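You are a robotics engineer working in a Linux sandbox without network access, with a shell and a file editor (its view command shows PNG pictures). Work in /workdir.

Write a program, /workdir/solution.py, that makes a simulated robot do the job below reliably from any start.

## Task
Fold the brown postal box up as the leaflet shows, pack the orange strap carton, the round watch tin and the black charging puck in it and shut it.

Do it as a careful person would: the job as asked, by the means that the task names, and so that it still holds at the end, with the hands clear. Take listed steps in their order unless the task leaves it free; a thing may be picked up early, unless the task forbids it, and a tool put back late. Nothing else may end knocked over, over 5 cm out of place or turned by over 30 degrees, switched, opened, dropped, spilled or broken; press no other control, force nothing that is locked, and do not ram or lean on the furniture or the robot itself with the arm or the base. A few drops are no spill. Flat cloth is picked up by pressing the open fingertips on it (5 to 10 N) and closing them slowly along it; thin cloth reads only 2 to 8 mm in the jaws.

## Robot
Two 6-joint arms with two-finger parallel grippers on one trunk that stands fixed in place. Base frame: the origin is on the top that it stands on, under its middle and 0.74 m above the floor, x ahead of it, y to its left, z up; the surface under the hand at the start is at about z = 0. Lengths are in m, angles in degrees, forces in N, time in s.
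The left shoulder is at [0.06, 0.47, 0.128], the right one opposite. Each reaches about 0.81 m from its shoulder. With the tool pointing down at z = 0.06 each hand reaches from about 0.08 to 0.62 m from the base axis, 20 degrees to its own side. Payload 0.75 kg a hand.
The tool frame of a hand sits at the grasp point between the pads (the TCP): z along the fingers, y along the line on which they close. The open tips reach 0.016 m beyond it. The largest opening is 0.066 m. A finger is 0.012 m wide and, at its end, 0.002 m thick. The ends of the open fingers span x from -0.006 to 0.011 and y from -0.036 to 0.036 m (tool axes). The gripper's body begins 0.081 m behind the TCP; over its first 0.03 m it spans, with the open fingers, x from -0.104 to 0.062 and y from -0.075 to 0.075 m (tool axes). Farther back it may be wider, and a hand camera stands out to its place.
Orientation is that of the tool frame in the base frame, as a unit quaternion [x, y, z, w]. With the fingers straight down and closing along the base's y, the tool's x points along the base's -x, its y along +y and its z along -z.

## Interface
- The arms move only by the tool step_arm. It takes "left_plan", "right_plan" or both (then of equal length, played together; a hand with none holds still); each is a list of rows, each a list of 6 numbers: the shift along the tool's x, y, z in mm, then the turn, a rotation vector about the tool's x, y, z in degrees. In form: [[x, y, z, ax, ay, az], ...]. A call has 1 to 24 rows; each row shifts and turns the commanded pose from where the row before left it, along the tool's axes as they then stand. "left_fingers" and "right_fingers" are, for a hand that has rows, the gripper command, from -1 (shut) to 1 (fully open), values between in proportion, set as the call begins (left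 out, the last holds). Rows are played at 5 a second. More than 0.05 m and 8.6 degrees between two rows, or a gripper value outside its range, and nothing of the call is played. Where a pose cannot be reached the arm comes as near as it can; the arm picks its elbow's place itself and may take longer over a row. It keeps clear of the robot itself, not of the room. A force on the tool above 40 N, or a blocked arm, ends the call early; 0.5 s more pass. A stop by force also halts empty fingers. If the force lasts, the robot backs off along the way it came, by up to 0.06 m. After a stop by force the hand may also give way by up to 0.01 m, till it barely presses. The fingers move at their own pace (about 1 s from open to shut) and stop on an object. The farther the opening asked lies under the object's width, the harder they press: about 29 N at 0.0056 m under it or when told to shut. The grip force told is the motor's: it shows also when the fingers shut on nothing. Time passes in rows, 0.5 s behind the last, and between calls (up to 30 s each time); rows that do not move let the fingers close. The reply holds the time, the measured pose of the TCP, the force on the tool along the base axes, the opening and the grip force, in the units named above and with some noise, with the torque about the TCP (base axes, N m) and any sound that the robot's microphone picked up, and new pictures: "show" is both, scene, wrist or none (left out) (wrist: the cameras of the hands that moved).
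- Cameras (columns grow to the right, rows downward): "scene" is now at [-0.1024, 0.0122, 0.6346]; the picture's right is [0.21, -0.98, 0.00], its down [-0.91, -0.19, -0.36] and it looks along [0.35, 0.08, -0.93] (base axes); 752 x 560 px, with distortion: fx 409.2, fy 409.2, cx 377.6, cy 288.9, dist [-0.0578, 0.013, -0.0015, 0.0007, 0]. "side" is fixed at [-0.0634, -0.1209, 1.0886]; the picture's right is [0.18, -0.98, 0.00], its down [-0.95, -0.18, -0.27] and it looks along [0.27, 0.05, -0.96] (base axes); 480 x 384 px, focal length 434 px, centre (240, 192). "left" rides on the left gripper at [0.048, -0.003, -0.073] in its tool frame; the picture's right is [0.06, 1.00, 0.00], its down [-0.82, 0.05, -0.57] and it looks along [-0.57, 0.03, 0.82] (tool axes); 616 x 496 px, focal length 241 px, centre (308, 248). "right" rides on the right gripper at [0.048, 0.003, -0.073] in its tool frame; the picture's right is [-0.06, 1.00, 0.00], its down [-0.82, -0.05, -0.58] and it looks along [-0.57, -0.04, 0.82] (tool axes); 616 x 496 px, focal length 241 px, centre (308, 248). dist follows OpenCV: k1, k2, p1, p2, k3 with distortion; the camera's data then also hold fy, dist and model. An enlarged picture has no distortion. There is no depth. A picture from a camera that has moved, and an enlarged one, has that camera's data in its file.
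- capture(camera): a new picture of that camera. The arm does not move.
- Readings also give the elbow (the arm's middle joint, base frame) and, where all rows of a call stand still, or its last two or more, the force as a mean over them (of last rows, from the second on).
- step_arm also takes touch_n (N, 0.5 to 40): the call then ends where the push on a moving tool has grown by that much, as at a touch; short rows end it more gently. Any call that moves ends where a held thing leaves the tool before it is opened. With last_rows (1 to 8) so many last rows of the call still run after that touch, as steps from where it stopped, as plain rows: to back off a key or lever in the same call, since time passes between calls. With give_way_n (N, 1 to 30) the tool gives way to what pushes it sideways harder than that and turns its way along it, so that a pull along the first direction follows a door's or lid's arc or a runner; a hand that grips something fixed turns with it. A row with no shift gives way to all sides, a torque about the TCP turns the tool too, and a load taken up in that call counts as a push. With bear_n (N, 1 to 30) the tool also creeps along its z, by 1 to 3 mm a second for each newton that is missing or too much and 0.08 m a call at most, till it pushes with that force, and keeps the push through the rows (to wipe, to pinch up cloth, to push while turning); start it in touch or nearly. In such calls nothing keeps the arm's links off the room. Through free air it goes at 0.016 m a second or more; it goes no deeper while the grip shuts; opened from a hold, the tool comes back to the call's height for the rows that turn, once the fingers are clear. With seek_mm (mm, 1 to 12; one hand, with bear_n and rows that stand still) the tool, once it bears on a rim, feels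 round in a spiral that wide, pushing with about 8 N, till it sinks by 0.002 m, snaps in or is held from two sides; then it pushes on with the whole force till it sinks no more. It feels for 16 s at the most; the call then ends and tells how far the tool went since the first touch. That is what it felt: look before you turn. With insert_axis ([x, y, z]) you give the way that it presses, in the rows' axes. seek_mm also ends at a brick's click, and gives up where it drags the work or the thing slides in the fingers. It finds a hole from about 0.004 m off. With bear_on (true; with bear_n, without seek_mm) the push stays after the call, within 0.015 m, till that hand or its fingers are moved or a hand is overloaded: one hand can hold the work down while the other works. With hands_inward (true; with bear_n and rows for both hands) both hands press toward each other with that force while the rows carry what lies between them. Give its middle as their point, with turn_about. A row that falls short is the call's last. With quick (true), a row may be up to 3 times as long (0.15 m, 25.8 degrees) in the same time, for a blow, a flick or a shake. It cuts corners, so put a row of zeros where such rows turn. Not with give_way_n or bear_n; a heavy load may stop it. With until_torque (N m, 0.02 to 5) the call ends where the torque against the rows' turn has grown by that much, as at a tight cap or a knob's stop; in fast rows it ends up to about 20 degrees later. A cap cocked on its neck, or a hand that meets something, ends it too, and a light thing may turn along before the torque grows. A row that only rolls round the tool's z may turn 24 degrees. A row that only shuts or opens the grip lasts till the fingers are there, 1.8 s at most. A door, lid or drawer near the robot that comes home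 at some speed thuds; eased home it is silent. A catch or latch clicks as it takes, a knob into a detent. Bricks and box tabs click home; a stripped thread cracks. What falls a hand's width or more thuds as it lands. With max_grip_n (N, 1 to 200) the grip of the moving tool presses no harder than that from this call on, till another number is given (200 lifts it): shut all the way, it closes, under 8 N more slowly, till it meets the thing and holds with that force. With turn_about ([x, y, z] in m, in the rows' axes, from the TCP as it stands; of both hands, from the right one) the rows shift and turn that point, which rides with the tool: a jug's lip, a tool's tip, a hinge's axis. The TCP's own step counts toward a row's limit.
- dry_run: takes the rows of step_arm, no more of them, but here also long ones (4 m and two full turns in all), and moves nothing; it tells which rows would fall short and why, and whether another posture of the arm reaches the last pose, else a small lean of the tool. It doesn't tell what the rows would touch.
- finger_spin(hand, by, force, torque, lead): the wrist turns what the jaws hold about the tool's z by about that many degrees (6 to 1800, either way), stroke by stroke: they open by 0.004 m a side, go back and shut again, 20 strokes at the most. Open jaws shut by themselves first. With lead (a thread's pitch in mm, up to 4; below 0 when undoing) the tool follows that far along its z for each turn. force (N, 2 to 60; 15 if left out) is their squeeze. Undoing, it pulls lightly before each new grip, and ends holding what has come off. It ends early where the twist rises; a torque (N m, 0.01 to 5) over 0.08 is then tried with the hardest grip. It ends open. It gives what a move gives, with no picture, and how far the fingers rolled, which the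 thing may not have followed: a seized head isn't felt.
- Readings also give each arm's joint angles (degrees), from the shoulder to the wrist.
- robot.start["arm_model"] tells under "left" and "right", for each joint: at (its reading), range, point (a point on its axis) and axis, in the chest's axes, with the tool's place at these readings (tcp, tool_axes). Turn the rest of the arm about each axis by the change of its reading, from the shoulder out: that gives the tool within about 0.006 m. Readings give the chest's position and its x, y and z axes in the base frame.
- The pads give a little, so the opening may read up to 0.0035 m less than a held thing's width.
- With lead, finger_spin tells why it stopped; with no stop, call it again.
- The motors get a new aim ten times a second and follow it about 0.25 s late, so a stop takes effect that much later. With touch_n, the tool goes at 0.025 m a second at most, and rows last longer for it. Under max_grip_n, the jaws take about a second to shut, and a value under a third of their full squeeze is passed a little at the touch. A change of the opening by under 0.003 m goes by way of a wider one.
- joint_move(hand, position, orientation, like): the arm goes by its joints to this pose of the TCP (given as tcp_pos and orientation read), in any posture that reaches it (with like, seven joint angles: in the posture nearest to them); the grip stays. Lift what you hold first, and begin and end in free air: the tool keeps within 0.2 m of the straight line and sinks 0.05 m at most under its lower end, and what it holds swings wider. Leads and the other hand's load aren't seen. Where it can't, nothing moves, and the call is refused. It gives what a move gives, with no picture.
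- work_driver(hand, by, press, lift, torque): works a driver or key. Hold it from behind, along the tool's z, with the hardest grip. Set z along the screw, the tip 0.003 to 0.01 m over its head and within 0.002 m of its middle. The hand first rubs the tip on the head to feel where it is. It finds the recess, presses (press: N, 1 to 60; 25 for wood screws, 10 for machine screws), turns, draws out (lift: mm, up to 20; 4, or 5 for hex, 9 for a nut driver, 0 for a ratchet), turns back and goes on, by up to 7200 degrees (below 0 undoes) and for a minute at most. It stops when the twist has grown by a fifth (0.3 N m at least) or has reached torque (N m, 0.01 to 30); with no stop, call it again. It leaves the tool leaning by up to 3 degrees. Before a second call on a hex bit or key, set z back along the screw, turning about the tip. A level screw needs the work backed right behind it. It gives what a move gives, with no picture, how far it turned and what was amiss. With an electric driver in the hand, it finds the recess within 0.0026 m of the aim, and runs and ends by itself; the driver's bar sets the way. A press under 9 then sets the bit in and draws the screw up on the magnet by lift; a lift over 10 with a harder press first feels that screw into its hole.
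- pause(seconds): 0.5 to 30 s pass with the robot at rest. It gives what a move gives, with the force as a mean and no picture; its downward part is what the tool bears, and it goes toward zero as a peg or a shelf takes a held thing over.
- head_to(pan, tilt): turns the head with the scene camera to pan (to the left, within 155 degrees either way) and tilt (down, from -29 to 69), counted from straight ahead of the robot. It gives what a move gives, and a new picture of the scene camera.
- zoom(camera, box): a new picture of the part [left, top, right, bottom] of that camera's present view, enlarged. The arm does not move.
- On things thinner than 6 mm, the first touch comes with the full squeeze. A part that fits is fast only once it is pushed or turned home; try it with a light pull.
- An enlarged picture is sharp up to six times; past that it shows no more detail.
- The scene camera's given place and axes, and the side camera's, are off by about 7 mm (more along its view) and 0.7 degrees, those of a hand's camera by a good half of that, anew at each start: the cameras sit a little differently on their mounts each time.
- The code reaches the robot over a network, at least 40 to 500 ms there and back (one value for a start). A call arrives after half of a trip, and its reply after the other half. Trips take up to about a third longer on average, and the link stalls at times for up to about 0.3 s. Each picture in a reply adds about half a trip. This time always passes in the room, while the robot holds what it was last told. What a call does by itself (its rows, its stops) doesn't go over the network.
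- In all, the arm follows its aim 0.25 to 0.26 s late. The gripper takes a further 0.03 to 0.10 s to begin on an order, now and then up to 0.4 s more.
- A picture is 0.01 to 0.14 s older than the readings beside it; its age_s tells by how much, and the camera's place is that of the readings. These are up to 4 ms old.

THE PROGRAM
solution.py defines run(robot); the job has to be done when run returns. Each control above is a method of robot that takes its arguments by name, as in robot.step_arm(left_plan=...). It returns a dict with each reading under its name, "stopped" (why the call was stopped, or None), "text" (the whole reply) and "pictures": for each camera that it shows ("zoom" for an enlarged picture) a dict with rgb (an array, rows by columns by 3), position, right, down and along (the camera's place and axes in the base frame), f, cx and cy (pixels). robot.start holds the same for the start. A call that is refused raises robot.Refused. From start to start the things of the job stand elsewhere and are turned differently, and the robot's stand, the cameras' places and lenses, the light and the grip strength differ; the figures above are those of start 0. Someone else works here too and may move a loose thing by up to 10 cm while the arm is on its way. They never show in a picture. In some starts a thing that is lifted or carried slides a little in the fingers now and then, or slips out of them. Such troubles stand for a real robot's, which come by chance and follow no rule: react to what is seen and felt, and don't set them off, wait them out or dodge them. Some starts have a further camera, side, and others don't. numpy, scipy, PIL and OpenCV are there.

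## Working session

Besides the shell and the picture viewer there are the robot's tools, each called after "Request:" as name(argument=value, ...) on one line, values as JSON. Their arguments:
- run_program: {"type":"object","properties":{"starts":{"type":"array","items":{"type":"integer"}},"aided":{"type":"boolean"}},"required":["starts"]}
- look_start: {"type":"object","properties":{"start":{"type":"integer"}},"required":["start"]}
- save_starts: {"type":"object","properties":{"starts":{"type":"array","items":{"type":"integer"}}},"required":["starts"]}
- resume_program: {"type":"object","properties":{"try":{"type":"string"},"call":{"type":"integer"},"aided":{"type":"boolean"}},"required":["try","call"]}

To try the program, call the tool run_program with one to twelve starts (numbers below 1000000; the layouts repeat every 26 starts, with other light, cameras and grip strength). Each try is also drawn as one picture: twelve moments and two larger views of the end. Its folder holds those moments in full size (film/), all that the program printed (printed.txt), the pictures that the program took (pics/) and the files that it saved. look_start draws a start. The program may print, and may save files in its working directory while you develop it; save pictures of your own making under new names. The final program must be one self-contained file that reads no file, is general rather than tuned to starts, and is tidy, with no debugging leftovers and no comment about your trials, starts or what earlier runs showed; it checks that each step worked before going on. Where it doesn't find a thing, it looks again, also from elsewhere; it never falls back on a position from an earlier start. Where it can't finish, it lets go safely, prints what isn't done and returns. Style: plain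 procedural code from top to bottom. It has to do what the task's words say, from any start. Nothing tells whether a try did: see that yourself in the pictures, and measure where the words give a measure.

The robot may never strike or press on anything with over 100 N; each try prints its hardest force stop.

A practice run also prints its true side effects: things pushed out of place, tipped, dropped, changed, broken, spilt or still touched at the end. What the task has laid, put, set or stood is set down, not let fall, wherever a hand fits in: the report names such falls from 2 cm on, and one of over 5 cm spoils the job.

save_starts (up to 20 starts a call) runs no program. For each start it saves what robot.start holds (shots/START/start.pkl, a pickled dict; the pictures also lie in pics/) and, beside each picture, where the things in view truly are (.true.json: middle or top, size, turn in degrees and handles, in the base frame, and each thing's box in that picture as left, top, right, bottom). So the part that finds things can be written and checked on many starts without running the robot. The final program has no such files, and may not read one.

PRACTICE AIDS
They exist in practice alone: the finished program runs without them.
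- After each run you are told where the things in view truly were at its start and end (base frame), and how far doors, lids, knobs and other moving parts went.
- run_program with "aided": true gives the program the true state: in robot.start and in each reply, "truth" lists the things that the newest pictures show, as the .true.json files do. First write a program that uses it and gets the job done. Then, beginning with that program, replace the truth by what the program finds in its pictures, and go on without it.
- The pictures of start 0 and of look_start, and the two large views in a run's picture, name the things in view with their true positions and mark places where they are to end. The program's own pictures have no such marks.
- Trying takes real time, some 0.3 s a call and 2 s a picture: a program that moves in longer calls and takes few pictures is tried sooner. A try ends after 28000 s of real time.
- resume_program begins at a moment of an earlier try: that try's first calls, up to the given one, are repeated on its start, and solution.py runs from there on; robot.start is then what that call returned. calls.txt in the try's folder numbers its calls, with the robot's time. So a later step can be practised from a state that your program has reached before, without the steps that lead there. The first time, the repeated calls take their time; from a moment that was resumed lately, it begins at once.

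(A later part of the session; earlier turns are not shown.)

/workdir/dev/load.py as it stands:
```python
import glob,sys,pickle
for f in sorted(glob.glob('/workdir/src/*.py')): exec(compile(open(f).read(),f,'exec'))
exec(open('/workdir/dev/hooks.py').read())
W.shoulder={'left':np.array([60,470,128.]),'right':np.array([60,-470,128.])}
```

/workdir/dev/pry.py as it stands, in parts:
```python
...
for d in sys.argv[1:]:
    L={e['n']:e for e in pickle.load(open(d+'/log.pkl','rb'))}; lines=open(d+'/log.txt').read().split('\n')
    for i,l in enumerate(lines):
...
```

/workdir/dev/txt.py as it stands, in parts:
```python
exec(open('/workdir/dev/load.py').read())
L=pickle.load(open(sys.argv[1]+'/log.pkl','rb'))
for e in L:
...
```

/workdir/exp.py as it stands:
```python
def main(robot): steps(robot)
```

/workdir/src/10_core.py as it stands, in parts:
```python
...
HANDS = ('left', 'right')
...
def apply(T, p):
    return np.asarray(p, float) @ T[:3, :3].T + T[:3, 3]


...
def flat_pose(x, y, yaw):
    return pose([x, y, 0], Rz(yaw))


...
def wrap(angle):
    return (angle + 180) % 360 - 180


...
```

```bash
cd /workdir; cat src/50_pack.py; python3 - <<'EOF'
import pickle
L=pickle.load(open('dev/layouts.pkl','rb'))
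print(type(L), len(L))
k=list(L)[0] if isinstance(L,dict) else 0
print(str(L[k])[:1500])
EOF
```

```text
# ---------------------------------------------------------------- finding the goods

# each good's size, its place across the box (counted toward the robot), and the least score of a match
GOODS = {'strap carton': SimpleNamespace(length=92, width=26, height=18, place=5.5, least=.7),
         'watch tin': SimpleNamespace(length=55, width=55, height=20, place=-42, least=.58),
         'charging puck': SimpleNamespace(length=42, width=42, height=17, place=47.5, least=.75)}
# the round goods' tops: radius, and red, green and blue there
RINGS = {'watch tin': [(0, 110, 110, 110), (4, 62, 62, 62), (8.5, 45, 45, 45), (12, 135, 130, 128), (15.5, 100, 65, 62),
                       (17.5, 110, 80, 76), (20, 165, 165, 165), (25, 160, 160, 160)],
         'charging puck': [(0, 140, 140, 140), (14, 140, 140, 140), (17, 50, 50, 50), (20.5, 45, 45, 45)]}


def shade_and_redness(rgb):
    red, green = np.log(rgb[..., 0] + 15), np.log(rgb[..., 1] + 15)
    return np.dstack([green, 3 * (red - green)])


def top_face(name, yaw, cell):
    """A pattern of the good's top in the top view, and the mask within which it counts."""
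    half = (GOODS[name].length / 2 + 7) // cell
    reach = np.arange(-half, half + 1) * cell
    x, y = np.moveaxis(np.stack(np.meshgrid(reach, reach, indexing='ij'), -1) @ Rz(yaw)[:2, :2], -1, 0)
    if name in RINGS:
        radii, *colours = np.transpose(RINGS[name])
        pattern = shade_and_redness(np.dstack([np.interp(np.hypot(x, y), radii, colour) for colour in colours]))
        mask = np.hypot(x, y) < radii[-1]
    else:
        outside = np.maximum(abs(x) - GOODS[name].length / 2, abs(y) - GOODS[name].width / 2)
        pattern, mask = np.interp(outside, (-1.5, 1.5), (1, 0)), outside < 6
    return pattern.astype(np.float32), mask.astype(np.float32)


def match_good(name, picture, camera, middle, reach, cell, yaws):
    """The best match for a good's top within reach of that point: its score, x, y and yaw."""
    xs, ys = (np.arange(m - r, m + r, cell) for m, r in zip(middle, np.add(reach, GOODS[name].length / 2 + 7)))
    view = top_view(picture, camera, xs, ys, THICK + GOODS[name].height)
    if name in RINGS:
        feature = shade_and_redness(cv2.GaussianBlur(view, (0, 0), 1 / cell))
    else:
        orange = view[..., 0] / 255 * np.clip(2.7 - 6 * (view[..., 2] + 8) / (view[..., 0] + 8), 0, 1)
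        feature = cv2.morphologyEx(orange, cv2.MORPH_CLOSE, np.ones((2 * int(6 / cell) + 1,) * 2))
    feature[::2] += .08  # a ripple, so that plain ground matches nothing
    best = (0, *middle, 0)
    for yaw in [0] if name in RINGS else yaws:
        pattern, mask = top_face(name, yaw, cell)
        score = np.nan_to_num(cv2.matchTemplate(feature, pattern, cv2.TM_CCOEFF_NORMED, mask=mask))
        i, j = np.unravel_index(score.argmax(), score.shape)
        best = max(best, (score[i, j], xs[i + len(mask) // 2], ys[j + len(mask) // 2], yaw))
    return best


def locate(name, picture, camera, middle=(200, 0), reach=(260, 520)):
    """The good's pose in the base frame, or None."""
    _, x, y, yaw = match_good(name, picture, camera, middle, reach, 2, range(0, 180, 6))
    score, x, y, yaw = match_good(name, picture, camera, (x, y), (5, 5), .5, np.arange(yaw - 5, yaw + 6))
    note('  locate', name, '%.2f' % score, x, y, yaw)
    return flat_pose(x, y, yaw) if score > GOODS[name].least else None


def hand_view(hand):
    return W.robot.capture(camera=hand)['pictures'][hand], true_pose(hand) @ W.arm[hand].mount


def find_good(name):
    """Look for a good with the head camera, and failing that from above with the hands' cameras."""
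    good = locate(name, W.robot.capture(camera='scene')['pictures']['scene'], W.head)
    for hand, x, y in (W.front, 150, 290), (W.front, 260, 170), (W.back, 150, 290):
        if good is None:
            side = 1 if hand == 'left' else -1
            go({hand: [at([x, y * side, 230], aim(-60 * side, -25), frame=np.eye(4))]}, speed=30, spin=8, wait=1)
            good = locate(name, *hand_view(hand))
            rest(hand, rise=0)
    if good is None:
        raise Failed(f'the {name} was not found')
    return good


# ---------------------------------------------------------------- packing

LEAN = -12        # the hand leans away from its camera's side, which keeps that off the robot
GRASP, CARRY = 7.5, 68  # height of the fingertips at a good, and on the way over the walls


def cylinder(x, y, radius, heights):
    return np.array([[x + radius * c, y + radius * s, z] for c, s in zip(*cos_sin(np.arange(0, 360, 10))) for z in heights])


def obstacles(others):
    """Points on the box's edges, the other goods, the robot's post and the arm's own base."""
    points = [apply(W.box @ folded(name, W.angle), rim[0]) for name, rim in EDGES]
    for name, good in others.items():
        size = GOODS[name]
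        points += [cylinder(*apply(good, X * along)[:2], size.width / 2, [THICK + size.height])
                   for along in np.linspace(-.5, .5, 7) * (size.length - size.width)]
    return np.vstack(points + [cylinder(0, 0, 55, range(0, 300, 10)), cylinder(*W.shoulder[W.front][:2], 75, range(20, 200, 10))])


def room(goal, width, points):
    """How far the hand at that waypoint keeps from the points."""
    x, y, z = apply(inv(goal.T), points).T
    depth = TIP[2] - z
    fingers = np.max([-depth, abs(x - TIP[0]) - 5 - .17 * depth, .85 * (abs(y) - width / 2 - 2 - .62 * depth), depth - 97], 0)
    body = np.max([81 - depth, x - 62, np.maximum(-104 - x, np.minimum(-35 - x, 101 - depth)), abs(y) - 55], 0)
    return min(fingers.min(), body.min())


def over(good, azimuth, height, force=(0, 0, 0)):
    """The fingertips at that height over a good, so that the leaning fingers cross its middle."""
    R = aim(azimuth, LEAN)
    return at(good[:3, 3] + height * Z + R[:, 2] * [7, 7, 0], R, TIP, force, np.eye(4))


def grasps(name, good, others):
    """The hand's azimuths that fit the good, the roomiest and most direct ones first."""
    ahead, points = -45 * W.side, obstacles(others)
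    turns = range(-110, 111, 20) if name in RINGS else [wrap(yaw_of(good) + half - ahead) for half in (0, 180)]
    return sorted([ahead + t for t in turns if abs(t) < 115],
                  key=lambda a: abs(a - ahead) / 50 - min(room(over(good, a, GRASP), min(GOODS[name].width + 16, OPEN), points), 12))


def holds(name):
    return -6 < opening(W.front) - GOODS[name].width < 3 and W.reply[W.front + '_finger_force'] > 8


def pick_up(name, good, azimuth):
    """Hover over a good, look at it again from close by, and grip it. Returns its pose and the hand's azimuth."""
    hand = W.front
    go({hand: [over(good, azimuth, 130), over(good, azimuth, 55)]}, speed=25, spin=8,
       grip={hand: min(GOODS[name].width + 16, OPEN)}, wait=1)
    seen = locate(name, *hand_view(hand), good[:2, 3], (14, 14))
    swing = 0 if seen is None else wrap(2 * (yaw_of(seen) - yaw_of(good))) / 2
    if seen is None or abs(swing) > 15:
        raise Failed(f'the {name} has been moved')
    azimuth += swing
    go({hand: [over(seen, azimuth, 32)]}, speed=8)
    settle(hand)
    go({hand: [over(seen, azimuth, GRASP)]}, speed=5, wait=1)
    note('  at', name, miss(hand))
    if miss(hand)[2] > 5:
        raise Failed(f'the fingers did not get down beside the {name}')
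    set_grip(hand, 0)
    go({hand: [over(seen, azimuth, 38)]}, speed=8)
    if not holds(name):
        raise Failed(f'the {name} was not gripped')
    return seen, azimuth


def set_down(name, place, azimuth):
    """Lower the held good onto its place, let go of it, and rise."""
    hand = W.front
    go({hand: [over(place, azimuth, CARRY)]}, speed=15)
    settle(hand)
    go({hand: [over(place, azimuth, 30)]}, speed=7)
    settle(hand, within=1.5)
    go({hand: [over(place, azimuth, GRASP - 1, -2 * Z)]}, speed=4, wait=1)
    note('  down', name, miss(hand), opening(hand))
    if miss(hand)[2] > 11:
        raise Failed(f'the {name} did not get down to its place')
    go({hand: [over(place, azimuth, GRASP - 1)]}, grip={hand: min(GOODS[name].width + 10, OPEN)}, wait=3)
    go({hand: [over(place, azimuth, 45)]}, speed=8)
    rest(hand)


def place_for(name):
    """Where the good belongs, and the hand's azimuth there: the carton lengthwise in the middle, a round good on each side."""
    place = W.box @ flat_pose(GOODS[name].place * W.side, 0 if name not in RINGS else 12, 90)
    return place, wrap(yaw_of(W.box) + (90 + 90 * W.side if name in RINGS else 90))


def is_inside(name, good, margin):
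    size, T = GOODS[name], inv(W.box) @ good
    reach = [size.width / 2] * 2 if name in RINGS else abs(T[:2, :2]) @ [size.length / 2, size.width / 2]
    return (abs(T[:2, 3]) + reach < np.add([73, 53], margin)).all()


def pack(name, others):
    """Put a good in its place in the box; one that was moved or has slipped is looked for anew. Returns its pose."""
    for attempt in range(7):
        look()
        good, (place, turned) = find_good(name), place_for(name)
        off = inv(W.box) @ good - inv(W.box) @ place
        if is_inside(name, good, 3) and (abs(off[0, 3]) < 4.5 or attempt > 3):
            return good
        options = grasps(name, good, others)
        azimuth = options[attempt // 2 % len(options)]
        try:
            good, azimuth = pick_up(name, good, azimuth)
            way = place[:3, 3] - good[:3, 3]
            near = pose(way * max(0, 1 - 200 / np.linalg.norm(way))) @ good
            go({W.front: [over(near, azimuth, 38), over(near, azimuth, CARRY)]}, speed=15)
            set_down(name, place, turned)
        except Failed as trouble:
            print(f'Packing the {name} again: {trouble}')
            if holds(name):
                go({W.front: [shifted(W.front, Z * (CARRY - apply(true_pose(W.front), TIP)[2]))]}, speed=8)
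                set_down(name, good, azimuth)
            let_go()
    raise Failed(f'the {name} could not be packed')


def pack_goods():
    goods = {name: find_good(name) for name in GOODS}
    for _ in range(2):
        for name in GOODS:
            goods[name] = pack(name, {other: good for other, good in goods.items() if other != name})
        look()
        if all(is_inside(name, find_good(name), 5) for name in GOODS):
            return
    raise Failed('the goods do not all lie in the box')
<class 'dict'> 26
{'brown postal box': {'name': 'brown postal box', 'centre': [0.195, -0.045, 0.002], 'size': [0.173, 0.143, 0.003], 'yaw': 164.0, 'tilt': 0, 'foot_top_z': [0.0, 0.003]}, 'orange strap carton': {'name': 'orange strap carton', 'centre': [0.11, 0.253, 0.013], 'size': [0.092, 0.026, 0.018], 'yaw': 111.0, 'tilt': 0, 'foot_top_z': [0.004, 0.022]}, 'brown postal box inside': {'name': 'brown postal box inside', 'top': [0.195, -0.047, 0.003], 'size': [0.146, 0.106], 'yaw': 164.0}, 'round watch tin': {'name': 'round watch tin', 'centre': [0.038, 0.229, 0.014], 'size': [0.055, 0.055, 0.02], 'yaw': 108.0, 'tilt': 0, 'foot_top_z': [0.004, 0.024]}, 'black charging puck': {'name': 'black charging puck', 'centre': [0.179, 0.275, 0.013], 'size': [0.042, 0.042, 0.017], 'yaw': 108.0, 'tilt': 0, 'foot_top_z': [0.004, 0.021]}, 'brown postal box left lid wing': {'name': 'brown postal box left lid wing', 'centre': [0.239, -0.254, 0.002], 'handles': [[0.25, -0.269, 0.002]], 'moves': 'turns', 'axis': [-0.27, -0.96, 0.0], 'pivot': [0.223, -0.247, 0.002], 'now': 0.0, 'shut_open': [90.0, 0.0]}, 'goods tray': {'name': 'goods tray', 'centre': [0.11, 0.253, 0.006], 'size': [0.15, 0.26, 0.012], 'yaw': 108.0, 'tilt': 0, 'foot_top_z': [0.0, 0.012], 'box': [144, 0, 302, 62]}, 'brown postal box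 lid flap': {'name': 'brown postal box lid flap', 'centre': [0.12, -0.307, 0.002], 'handles': [[0.117, -0.319, 0.002]], 'moves': 'turns', 'axis': [-0.96, 0.27, 0.0], 'pivot': [0.126, -0.288, 0.002], 'now': 0.0, 'shut_open'
```

```bash
cd /workdir; cat src/20_calib.py; cat dev/dry.py
```

```text
# ---------------------------------------------------------------- cameras

def camera_pose(picture):
    u, _, v = np.linalg.svd(np.stack([picture['right'], picture['down'], picture['along']], 1))
    return pose(np.array(picture['position']) * 1000, u @ v)


def pixels(picture, points):
    """Pixels of points that are given in the camera's frame."""
    depth = np.maximum(points[..., 2], 1)
    x, y = points[..., 0] / depth, points[..., 1] / depth
    if picture.get('dist') is not None:
        k1, k2, p1, p2, k3 = picture['dist']
        r = np.minimum(x * x + y * y, 3)
        gain = 1 + r * (k1 + r * (k2 + r * k3))
        x, y = x * gain + 2 * p1 * x * y + p2 * (r + 2 * x * x), y * gain + p1 * (r + 2 * y * y) + 2 * p2 * x * y
    return np.stack([picture['cx'] + picture['f'] * x, picture['cy'] + picture['f'] * y], -1)


def sample(image, uv):
    return map_coordinates(image, [uv[..., 1], uv[..., 0]], order=1, mode='nearest')


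def in_view(picture, points, margin=5):
    uv, (height, width) = pixels(picture, points), picture['rgb'].shape[:2]
    return (points[..., 2] > 25) & (uv.min(-1) > margin) & (uv[..., 0] < width - margin) & (uv[..., 1] < height - margin)


def edge_normals(picture, T, points, along, outward):
    """Pixels of points on edges, and there the edges' outward normals in the picture."""
    uv = pixels(picture, apply(T, points))
    tangent = pixels(picture, apply(T, points + along * .5)) - uv
    normal = tangent[:, ::-1] * [1, -1] / (np.linalg.norm(tangent, axis=1)[:, None] + 1e-9)
    return uv, normal * np.sign((normal * (pixels(picture, apply(T, points + outward * .5)) - uv)).sum(1))[:, None]


def strongest(steps, slope, allowed, least):
    """For each row of slopes the place of its best peak, and whether there is one."""
    score = slope * allowed * np.exp(-.5 * (steps / steps[-1] / 1.2) ** 2)
    i, k = np.arange(len(score)), np.clip(score.argmax(1), 1, len(steps) - 2)
    before, peak, after = slope[i, k - 1], slope[i, k], slope[i, k + 1]
    place = steps[k] + .25 * (before - after) / np.minimum(before - 2 * peak + after, -1e-6)
    return place, (score[i, k] > least) & (peak >= before) & (peak >= after)


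def top_view(picture, camera, xs, ys, height):
    """The picture laid onto the level plane at that height; rows run along x, columns along y."""
    grid = np.stack([*np.meshgrid(xs, ys, indexing='ij'), np.full((len(xs), len(ys)), height)], -1)
    uv = pixels(picture, apply(inv(camera), grid)).astype(np.float32)
    return cv2.remap(picture['rgb'], uv[..., 0], uv[..., 1], cv2.INTER_LINEAR).astype(np.float32)


# ---------------------------------------------------------------- the flat blank, and calibration on it

HALF_OUTLINE = [
    [(0, -172.3), (30.2, -172.3), (31.7, -175.3), (64, -175.3), (65.5, -172.3), (80.6, -172.3), (84, -126.5), (84, -119.7)],
    [(89.7, -127.9), (122.6, -127.9), (132.6, -108.2), (132.6, -68.3)], [(134.3, -68.3), (134.3, 68.3)],
    [(132.5, 68.3), (132.5, 104.4), (122.5, 124), (89.7, 124)],
    [(88, 128.3), (93, 131.5), (100, 138), (108, 147.5), (115, 158), (121.6, 170.2), (121.6, 230.1), (82, 244.6),
     (82, 252.6), (77, 252.6), (65.1, 291.6), (0, 291.6)]]
SLOT = [(29.3, -67.1), (29.3, -62.4), (66, -62.4), (66, -67.1), (29.3, -67.1)]
FINGER_EDGES = [(8.7, 16), (-1.6, 16), (-6.7, -14)]  # x, z round the end of a finger's inner face
THICK = 3


def points_along(line, gap):
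    """Points on a polyline, away from its corners, and its direction at each."""
    points, along = [], []
    for a, b in zip(np.array(line, float), np.array(line[1:], float)):
        length = np.linalg.norm(b - a)
        count = int(max(1, (length - 3) // gap)) if length >= 7 else 0
        points += [a + (b - a) / length * (1.5 + (k + .5) / count * (length - 3)) for k in range(count)]
        along += [(b - a) / length] * count
    return np.array(points), np.array(along)


def fit_blank(picture, T, reaches):
    """The flat blank's pose in the camera's frame, from the guess T; and the edge points that agree with it."""
    points, along = map(np.vstack, zip(*[points_along(line, 4) for line in HALF_OUTLINE + [SLOT]]))
    points = np.c_[np.vstack([points, points * [-1, 1]]), np.full(2 * len(points), THICK)]
    along = np.c_[np.vstack([along, along * [1, -1]]), np.zeros(len(points))]
    rgb = picture['rgb'].astype(float)
    warmth, light = gaussian_filter(rgb[..., 0] - rgb[..., 2], .6), rgb.mean(2)
    for reach in reaches:
        uv, normal = edge_normals(picture, T, points, along, np.cross(along, Z))
        seen = in_view(picture, apply(T, points))
        if seen.sum() < 30:
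            return T, 0, 0
        steps = np.arange(-reach - 5, reach + 5.1, .5)
        lines = uv[:, None] + normal[:, None] * steps[:, None]
        warm, bright = sample(warmth, lines), sample(light, lines)
        card = max(np.percentile(warm[seen], 80), 1)
        on_card = warm[:, 4:-16] > .6 * card
        no_finger = bright[:, 20:] > .4 * np.percentile(bright[seen], 70)
        place, found = strongest(steps[10:-10], warm[:, 8:-12] - warm[:, 12:-8], on_card & no_finger, .2 * card)
        found &= seen
        hits = (uv + normal * place[:, None])[found]

        def misfit(x):
            across = ((pixels(picture, apply(twist(x) @ T, points[found])) - hits) * normal[found]).sum(1)
            return np.r_[across, x[:3] * .004 * reach, x[3:] * .01 * reach]
        fit = least_squares(misfit, np.zeros(6), loss='cauchy', f_scale=max(.4, reach / 6))
        T = twist(fit.x) @ T
    return T, int((abs(fit.fun[:-6]) < .7).sum()), int(found.sum())


def find_blank(picture):
    """The flat blank's pose in the base frame as the head camera shows it, or None."""
    cell, camera = 4, camera_pose(picture)
    xs, ys = np.arange(-250, 700, cell), np.arange(-560, 560, cell)
    view = top_view(picture, camera, xs, ys, THICK)
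    warmth = np.clip((view[..., 0] - view[..., 2]) / (view.sum(2) + 40), 0, .2)
    half = np.vstack(HALF_OUTLINE)
    outline = np.c_[np.vstack([half, half[::-1] * [-1, 1]]), np.zeros(2 * len(half))]
    best = (-np.inf, None)
    for yaw in range(0, 360, 3):
        shape = np.zeros((161, 161), np.uint8)
        cv2.fillPoly(shape, [np.round((outline @ Rz(yaw).T)[:, 1::-1] / cell + 80).astype(np.int32)], 1)
        rim = cv2.dilate(shape, np.ones((9, 9))) - shape
        score = cv2.matchTemplate(warmth, (shape / shape.sum() - rim / rim.sum()).astype(np.float32), cv2.TM_CCORR)
        i, j = np.unravel_index(score.argmax(), score.shape)
        best = max(best, (score[i, j], flat_pose(xs[i + 80], ys[j + 80], yaw)), key=lambda b: b[0])
    seen, agree, _ = fit_blank(picture, inv(camera) @ best[1], (10, 6, 3, 3))
    return on_table(camera, seen) if agree >= 150 else None


def on_table(camera, seen):
    """A pose seen by the camera, moved along the line of sight onto the table."""
    middle = camera @ seen
    ray = apply(middle, [0, 0, THICK]) - camera[:3, 3]
    x, y, _ = camera[:3, 3] + ray * (THICK - camera[2, 3]) / ray[2]
    return flat_pose(x, y, yaw_of(middle))


def fit_mount(pictures, mount):
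    """Where a hand's camera sits on its tool, from the open fingers' edges in its pictures."""
    line, along = points_along(FINGER_EDGES, 1.5)
    points = np.array([[x, s * OPEN / 2, z] for s in (-1, 1) for x, z in line])
    along = np.array([[x, 0, z] for s in (-1, 1) for x, z in along])
    inward = np.array([[0, -s, 0] for s in (-1, 1) for _ in line])
    picture, light = pictures[0], gaussian_filter(np.mean([p['rgb'].mean(2) for p in pictures], 0), .6)
    shift = np.zeros(6)
    for reach in (30, 15, 8, 4, 3):
        uv, normal = edge_normals(picture, inv(mount @ twist(shift)), points, along, inward)
        steps = np.arange(-reach - 5, reach + 5.1, .5)
        bright = sample(light, uv[:, None] + normal[:, None] * steps[:, None])
        dark = bright[:, 4:-16] < .5 * np.percentile(bright, 90)
        place, found = strongest(steps[10:-10], bright[:, 12:-8] - bright[:, 8:-12], dark, 12)
        hits = (uv + normal * place[:, None])[found]

        def misfit(x):
            across = ((pixels(picture, apply(inv(mount @ twist(x)), points[found])) - hits) * normal[found]).sum(1)
            return np.r_[across, x[:3] * .02, x[3:] * 1.5]
        shift = least_squares(misfit, shift, loss='soft_l1', f_scale=.4).x
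    return mount @ twist(shift)


def fit_arms(views, box):
    """The joints' offsets, the cameras' turn about the fingertips and the blank's pose that explain the views."""
    def mount(hand, x):
        return pose(TIP) @ twist(np.r_[x[6:9], x[9:12]]) @ pose(-TIP) @ W.arm[hand].mount

    def misfit(x):
        errors, own = [], {hand: x[3 + 12 * i:15 + 12 * i] for i, hand in enumerate(HANDS)}
        for hand, q, seen in views:
            by_joints = forward(hand, q + own[hand][:6])
            by_camera = box @ flat_pose(*x[:3]) @ inv(seen) @ inv(mount(hand, own[hand]))
            errors.append(np.r_[apply(by_joints, TIP) - apply(by_camera, TIP),
                                4 * rotvec(by_joints[:3, :3] @ by_camera[:3, :3].T)])
        prior = [1, 1, 1, .3, .3, .3, 3, 3, 3, 2, 2, 2]
        return np.r_[np.ravel(errors), x[:3] * [.1, .1, 1], x[3:] * np.tile(prior, 2)]
    fit = least_squares(misfit, np.zeros(27), loss='soft_l1', f_scale=1)
    for i, hand in enumerate(HANDS):
        own = fit.x[3 + 12 * i:15 + 12 * i]
        W.arm[hand].offset, W.arm[hand].mount = own[:6], mount(hand, own)
        W.arm[hand].goal.T = forward(hand, W.arm[hand].q + own[:6])
    return box @ flat_pose(*fit.x[:3]), np.sqrt(np.mean(fit.fun[:-27] ** 2))


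def look_for_blank():
    """Find the flat blank with the head camera, turning the head if need be; leaves the head looking ahead."""
    for pan in (0, 0, 25, -25):
        W.reply = W.robot.head_to(pan=pan, tilt=68)
        box = find_blank(W.reply['pictures']['scene'])
        if box is not None:
            if pan:
                W.reply = W.robot.head_to(pan=0, tilt=68)
            return box
    raise Failed('the flat box was not found')


def calibrate():
    """Both hands look at the flat blank from several poses; that fixes the arms' and the cameras' errors."""
    looks = [(190, 120, 150, 60, 10, 0), (150, 110, 100, 100, 25, 45), (200, 100, 80, 75, 40, 0),
             (210, 120, 100, 60, 25, -45), (170, 130, 120, 110, 5, -30), (180, 90, 70, 85, 20, 10)]
    for _ in range(3):
        W.box = look_for_blank()
        middle = apply(W.box, [0, 40, 0])[1]
        views, pictures = [], {hand: [] for hand in HANDS}
        for x, y, z, azimuth, tilt, roll in looks:
            go({hand: [at([x, middle + s * y, z], aim(-s * azimuth, tilt, s * roll), frame=np.eye(4))]
                for hand, s in zip(HANDS, (1, -1))}, speed=30, spin=7, grip={hand: OPEN for hand in HANDS}, wait=1)
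            for hand in HANDS:
                picture = W.robot.capture(camera=hand)['pictures'][hand]
                pictures[hand].append(picture)
                W.arm[hand].mount = inv(read_pose(W.reply, hand)) @ camera_pose(picture)
                guess = inv(true_pose(hand) @ W.arm[hand].mount) @ W.box
                seen, agree, found = fit_blank(picture, guess, (40, 30, 20, 12, 6, 3, 3))
                if agree > max(70, .8 * found):
                    views.append((hand, read_joints(W.reply, hand), seen))
        go({hand: [shifted(hand, [0, 0, 50]), home(hand)] for hand in HANDS}, speed=35, spin=7)
        for hand in HANDS:
            W.arm[hand].mount = fit_mount(pictures[hand], W.arm[hand].mount)
        picture = W.robot.capture(camera='scene')['pictures']['scene']
        seen, agree, _ = fit_blank(picture, inv(camera_pose(picture)) @ W.box, (6, 3, 3))
        moved = np.linalg.norm(on_table(camera_pose(picture), seen) - W.box)
        if min(sum(view[0] == hand for view in views) for hand in HANDS) < 4 or agree < 150 or moved > 5:
            continue
        W.box, error = fit_arms(views, W.box)
        if error < 1.2:
            W.scene, W.head = picture, W.box @ inv(seen)
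            return
    raise Failed('the arms could not be calibrated on the flat box')

"""python3 dev/dry.py state.pkl : run exp.py's main with a fake robot; report limits and clearances per source line"""
exec(open('/workdir/dev/load.py').read())
import inspect
from scipy.spatial import cKDTree
DEV.fake=True
n,d=pickle.load(open(sys.argv[1],'rb')); vars(W).update(d)
for h in HANDS: W.arm[h].bias[:]=0
def boxpts(x,y,z,g=8):
    ax=[np.linspace(a,b,max(2,int((b-a)/g)+1)) for a,b in (x,y,z)]; P=np.stack(np.meshgrid(*ax,indexing='ij'),-1); m=np.ones(P.shape[:3],bool); m[1:-1,1:-1,1:-1]=False; return P[m]
FIX=np.vstack([boxpts((-35,35),(-55,55),(-111,-78)),boxpts((-35,35),(-42,42),(-200,-111)),boxpts((35,62),(-18,18),(-95,-65)),boxpts((-104,-61),(-21,21),(-125,-85)),boxpts((-61,-35),(-15,15),(-125,-100))])
def fingers(w):
    return np.vstack([boxpts((-1.6-.17*d,8.7+.17*d),sorted((s*w/2,s*(w/2+min(42,2+.62*d)))),(16-d,16-d+.01),5) for d in np.arange(0,95,5) for s in (-1,1)])
WID={h:66 for h in HANDS}; LOG={}
def cloud(h):
    a=W.arm[h]; T,p,_=chain(h,a.q+a.offset); f=apply(T,fingers(WID[h])); b=apply(T,FIX)
    return f,b,p
def panel_pts():
    out=[]
    for k,(_,_,_,o) in PANELS.items():
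        o=np.array(o); g=np.stack(np.meshgrid(np.arange(o[:,0].min(),o[:,0].max()+1,6),np.arange(o[:,1].min(),o[:,1].max()+1,6)),-1).reshape(-1,2)
        g=np.array([p for p in g if cv2.pointPolygonTest(o.astype(np.float32),tuple(map(float,p)),True)>-1]); 
        out.append((k,np.c_[g,np.full(len(g),1.5)]))
    return out
PP=panel_pts()
_nr=next_row; CNT=[0]
def next_row(h,goal):
    q0=W.arm[h].q.copy(); r=_nr(h,goal); a=W.arm[h]; CNT[0]+=1
    fr=[f for f in inspect.stack(0)[1:12] if f.function not in ('go','<dictcomp>','<listcomp>','settle','<module>')]
    key=(h,' < '.join('%s:%d'%(f.function,f.lineno) for f in fr[:3]))
    f,b,p=cloud(h); o=[x for x in HANDS if x!=h][0]; f2,b2,p2=cloud(o); al=np.vstack([f,b])
    lo=np.array([-175,-104,2,-175,-105,-175]);hi=np.array([175,70,178,175,126,175])
    card=np.vstack([apply(W.box@folded(k,W.angle),g) for k,g in PP])
    v=dict(lim=np.minimum(a.q-lo,hi-a.q).min(),sing=abs(a.q[4]),jump=-abs(a.q-q0).max()/r[1],ik=-np.linalg.norm(forward(h,a.q+a.offset)[:3,3]-goal.T[:3,3]),table=b[:,2].min(),
      hands=cKDTree(np.vstack([f2,b2])).query(al[::2])[0].min(),leaf=((312+al[:,2]*.577-al[:,0])*.866)[abs(al[:,1])<330].min(initial=999),
      post=(np.hypot(al[:,0]+al[:,2]*.16,al[:,1])-35).min(),trunk=np.linalg.norm(al+goal.force*[2.5,2.5,1]-[0,0,57],axis=1).min()-65,tray=(al[:,2]-24)[al[:,1]>150].min(initial=999),card=cKDTree(card).query(b)[0].min(),base=min((np.hypot(*(al[al[:,2]<150][:,:2]-W.shoulder[x][:2]).T)-75).min(initial=999) for x in HANDS))
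    L=LOG.setdefault(key,dict(v))
    for k in v: L[k]=min(L[k],v[k])
    L['q']=a.q.copy()
    return r
class Fake:
    class Refused(Exception): pass
    t=0
    def rep(s):
        r={'stopped':None,'time':round(s.t,1),'text':''}
        for h in HANDS:
            q=W.arm[h].q; T=forward(h,q); sg=-1 if h=='left' else 1
            r.update({h+'_tcp_pos':T[:3,3]/1000,h+'_orientation':Rotation.from_matrix(T[:3,:3]).as_quat(),h+'_joint angles':[sg*q[0],q[1],0,q[2],sg*q[3],q[4],sg*q[5]],h+'_width':WID[h]/1000,h+'_wrist_force':np.zeros(3),h+'_finger_force':0})
        return r
    def step_arm(s,**k): s.t+=.8+.2*len(k.get('left_plan') or k['right_plan']); return s.rep()
    def joint_move(s,**k): s.t+=.8; return s.rep()
    def pause(s,seconds): s.t+=seconds; return s.rep()
_go=go
def go(paths,*a,grip=None,**k):
    for h,w in (grip or {}).items():
        if w>WID[h] or not k.get('max_grip_n',200)<100: WID[h]=w
        else: WID[h]=w+22
    return _go(paths,*a,grip=grip,**k)
W.robot=Fake(); W.reply=W.robot.rep()
exec(compile(open(sys.argv[2] if len(sys.argv)>2 else '/workdir/exp.py').read(),'exp','exec'))
try: main(W.robot)
except Exception: print(traceback.format_exc()[-700:])
TH=dict(lim=6,sing=21,jump=-14,ik=-.5,table=12,hands=18,leaf=10,post=6,card=8,base=25,trunk=8,tray=10)
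for (h,k),L in LOG.items():
    bad={a:round(float(L[a])) for a in TH if L[a]<TH[a]}
    if bad: print(h[0],k,bad,L['q'].round().astype(int).tolist())
print('time',W.robot.t)
```

```bash
cd /workdir; python3 - <<'EOF'
exec(open('/workdir/dev/load.py').read())
L=pickle.load(open('dev/layouts.pkl','rb'))
print([k for k in L[0] if 'postal' not in k])
for k,t in L.items():
    b=t['brown postal box']; side=1 if abs(wrap(b['yaw']-180))<90 else -1
    tr=t.get('goods tray')
    if not tr: print(k,'no tray'); continue
    T=flat_pose(tr['centre'][0]*1000,tr['centre'][1]*1000,tr['yaw']); a,c=np.array(tr['size'][:2])*500
    P=np.array([[u*a,v*c,0] for u in np.linspace(-1,1,41) for v in np.linspace(-1,1,41)]); P=apply(T,P)
    out=[]
    for x in 158,175,190:
        m=abs(P[:,0]-x)<92; out.append((P[m,1]*side).min().round() if m.any() else None)
    goods=[(np.array(t[g]['centre'][:2])*1000*[1,side]).round().tolist() for g in ('orange strap carton','round watch tin','black charging puck') if g in t]
    lf=[ (n,(np.array(v['centre'])*1000).round().tolist()) for n,v in t.items() if 'leaflet' in n][:1]
    print(k,side,'box',b['centre'][:2],b['yaw'],'tray edge',*out,goods,lf)
EOF
```

```text
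['orange strap carton', 'round watch tin', 'black charging puck', 'goods tray']
0 1 box [0.195, -0.045] 164.0 tray edge 162.0 166.0 172.0 [[110.0, 253.0], [38.0, 229.0], [179.0, 275.0]] [('postal box leaflet', [464.0, -16.0, 133.0])]
1 no tray
2 1 box [0.17, 0.017] -178.0 tray edge 194.0 191.0 189.0 [[225.0, 329.0], [214.0, 254.0], [235.0, 400.0]] [('postal box leaflet', [415.0, -57.0, 133.0])]
3 1 box [0.176, -0.099] -176.0 tray edge 186.0 189.0 192.0 [[183.0, 290.0], [257.0, 308.0], [113.0, 273.0]] [('postal box leaflet', [416.0, -119.0, 133.0])]
4 1 box [0.179, -0.023] 172.0 tray edge 216.0 214.0 213.0 [[317.0, 341.0], [323.0, 417.0], [313.0, 269.0]] [('postal box leaflet', [437.0, -87.0, 133.0])]
5 1 box [0.157, -0.07] -170.0 tray edge 161.0 161.0 161.0 [[264.0, 309.0], [291.0, 238.0], [238.0, 376.0]] [('postal box leaflet', [442.0, -115.0, 133.0])]
6 -1 box [0.168, 0.054] 2.0 tray edge 124.0 128.0 137.0 [[158.0, 253.0], [224.0, 290.0], [95.0, 218.0]] []
7 1 box [0.182, -0.056] 172.0 tray edge 131.0 131.0 131.0 [[235.0, 269.0], [244.0, 194.0], [226.0, 341.0]] [('postal box leaflet', [442.0, -120.0, 133.0])]
8 1 box [0.214, -0.1] -165.0 tray edge 183.0 183.0 183.0 [[236.0, 317.0], [240.0, 241.0], [232.0, 389.0]] []
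9 1 box [0.167, -0.087] -170.0 tray edge 213.0 212.0 210.0 [[207.0, 292.0], [131.0, 299.0], [279.0, 286.0]] [('postal box leaflet', [479.0, -45.0, 133.0])]
10 1 box [0.17, -0.081] 174.0 tray edge 141.0 145.0 156.0 [[146.0, 276.0], [209.0, 318.0], [86.0, 235.0]] [('postal box leaflet', [408.0, -66.0, 133.0])]
11 1 box [0.205, -0.108] 177.0 tray edge 156.0 160.0 165.0 [[149.0, 258.0], [76.0, 236.0], [217.0, 280.0]] []
12 1 box [0.156, -0.047] 177.0 tray edge 192.0 194.0 198.0 [[115.0, 276.0], [190.0, 289.0], [44.0, 264.0]] [('postal box leaflet', [426.0, 8.0, 133.0])]
13 1 box [0.183, -0.071] 157.0 tray edge 117.0 117.0 117.0 [[164.0, 262.0], [110.0, 208.0], [215.0, 313.0]] []
14 1 box [0.169, -0.034] -161.0 tray edge 215.0 215.0 215.0 [[240.0, 313.0], [165.0, 299.0], [310.0, 326.0]] []
15 1 box [0.177, -0.102] 146.0 tray edge 153.0 151.0 148.0 [[172.0, 243.0], [247.0, 230.0], [101.0, 254.0]] [('postal box leaflet', [483.0, -93.0, 133.0])]
16 no tray
17 1 box [0.164, -0.075] 172.0 tray edge 206.0 202.0 199.0 [[292.0, 273.0], [367.0, 258.0], [222.0, 287.0]] [('postal box leaflet', [442.0, -124.0, 133.0])]
18 1 box [0.157, -0.11] -170.0 tray edge 146.0 153.0 158.0 [[134.0, 251.0], [205.0, 278.0], [67.0, 225.0]] [('postal box leaflet', [464.0, -79.0, 133.0])]
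19 1 box [0.159, -0.068] 167.0 tray edge 110.0 108.0 108.0 [[206.0, 246.0], [215.0, 322.0], [197.0, 175.0]] [('postal box leaflet', [492.0, 17.0, 133.0])]
20 1 box [0.187, -0.013] -179.0 tray edge 169.0 169.0 169.0 [[147.0, 282.0], [75.0, 307.0], [215.0, 259.0]] [('postal box leaflet', [434.0, -97.0, 133.0])]
21 1 box [0.207, -0.096] -177.0 tray edge 148.0 148.0 148.0 [[127.0, 244.0], [53.0, 258.0], [198.0, 232.0]] [('postal box leaflet', [461.0, -103.0, 133.0])]
22 1 box [0.169, -0.034] 172.0 tray edge 220.0 221.0 223.0 [[156.0, 303.0], [80.0, 296.0], [228.0, 309.0]] []
23 1 box [0.201, -0.112] -170.0 tray edge 224.0 188.0 188.0 [[278.0, 338.0], [246.0, 406.0], [308.0, 272.0]] [('postal box leaflet', [441.0, -57.0, 133.0])]
24 1 box [0.202, -0.09] 168.0 tray edge 166.0 165.0 164.0 [[289.0, 238.0], [213.0, 244.0], [361.0, 233.0]] [('postal box leaflet', [474.0, -91.0, 133.0])]
25 1 box [0.166, -0.02] -165.0 tray edge 225.0 225.0 225.0 [[276.0, 355.0], [276.0, 279.0], [276.0, 427.0]] [('postal box leaflet', [486.0, 41.0, 133.0])]
```

```bash
cd /workdir; cat > dev/reach.py <<'EOF'
exec(open('/workdir/dev/load.py').read())
import re
for d in sys.argv[1:]:
    L=pickle.load(open(d+'/log.pkl','rb'))
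    calls=[(int(m[2]),m[1]) for m in re.finditer(r'> (.*) call (\d+)',open(d+'/log.txt').read())]
    big=[]
    for e in L:
        where=([c for n,c in calls if n<e['n']] or ['start'])[-1]
        for line in e['r']['text'].split('\n'):
            if 'reach' in line: print(d[5:],e['n'],where,line[:4],line[line.find(':'):][:170])
        for h in HANDS:
            f=np.linalg.norm(e['r'][h+'_wrist_force'])
            if f>31: big.append('%d:%s:%s%.0f'%(e['n'],where.split()[0],h[0],f))
    print(d,'BIG',' '.join(big))
EOF
python3 dev/reach.py runs/053_start*
```

```text
runs/053_start1 BIG 55:pry_up:r31 56:pry_up:r32 111:pry_up:r31 112:pry_up:r34 113:pry_up:r36 114:pry_up:r36 186:pry_up:r31 192:pry_up:r33 193:pry_up:r35 194:pry_up:r34 210:pry_up:r32 212:pry_up:r33 213:pry_up:r34 214:pry_up:r32
053_start13 507 raise_back righ : row 1 (row 1: the arm would meet the robot's body; short by 0.007 m and 0.0 degrees)
053_start13 528 raise_back righ : row 13 (row 13: the arm would meet the robot's body; short by 0.004 m and 0.0 degrees)
053_start13 535 raise_back righ : row 1 (row 1: the arm would meet the robot's body; short by 0.008 m and 1.0 degrees)
053_start13 556 raise_back righ : row 13 (row 13: the arm would meet the robot's body; short by 0.003 m and 0.0 degrees)
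053_start13 557 raise_back righ : row 1 (row 1: the arm would meet the robot's body; short by 0.003 m and 0.0 degrees)
053_start13 563 raise_back righ : row 1 (row 1: the arm would meet the robot's body; short by 0.008 m and 1.0 degrees)
runs/053_start13 BIG 187:pry_up:r32 475:pry_up:r32 476:pry_up:r32 477:pry_up:r34 478:pry_up:r34 479:pry_up:r35 480:pry_up:r36 481:pry_up:r38 482:pry_up:r40 485:pry_up:r31 486:pry_up:r33 487:pry_up:r32
runs/053_start16 BIG 176:pry_up:r31 177:pry_up:r32 237:pry_up:r32 238:pry_up:r36 239:pry_up:r36 240:pry_up:r35 318:pry_up:r32 319:pry_up:r32 320:pry_up:r32 341:pry_up:r31 578:pry_up:r32 579:pry_up:r33 580:pry_up:r32 581:pry_up:r35 582:pry_up:r36 583:pry_up:r38 584:pry_up:r37
runs/053_start19 BIG 424:pry_up:r33 426:pry_up:r32 447:raise_back:r31
runs/053_start6 BIG 70:pry_up:l31 133:pry_up:l33 134:pry_up:l32 212:pry_up:l32 232:pry_up:l31 233:pry_up:l32 418:pry_up:l34 422:pry_up:l33 423:pry_up:l33 424:pry_up:l33 425:pry_up:l35 426:pry_up:l36 427:pry_up:l35 428:pry_up:l36 429:pry_up:l34 430:pry_up:l34
```

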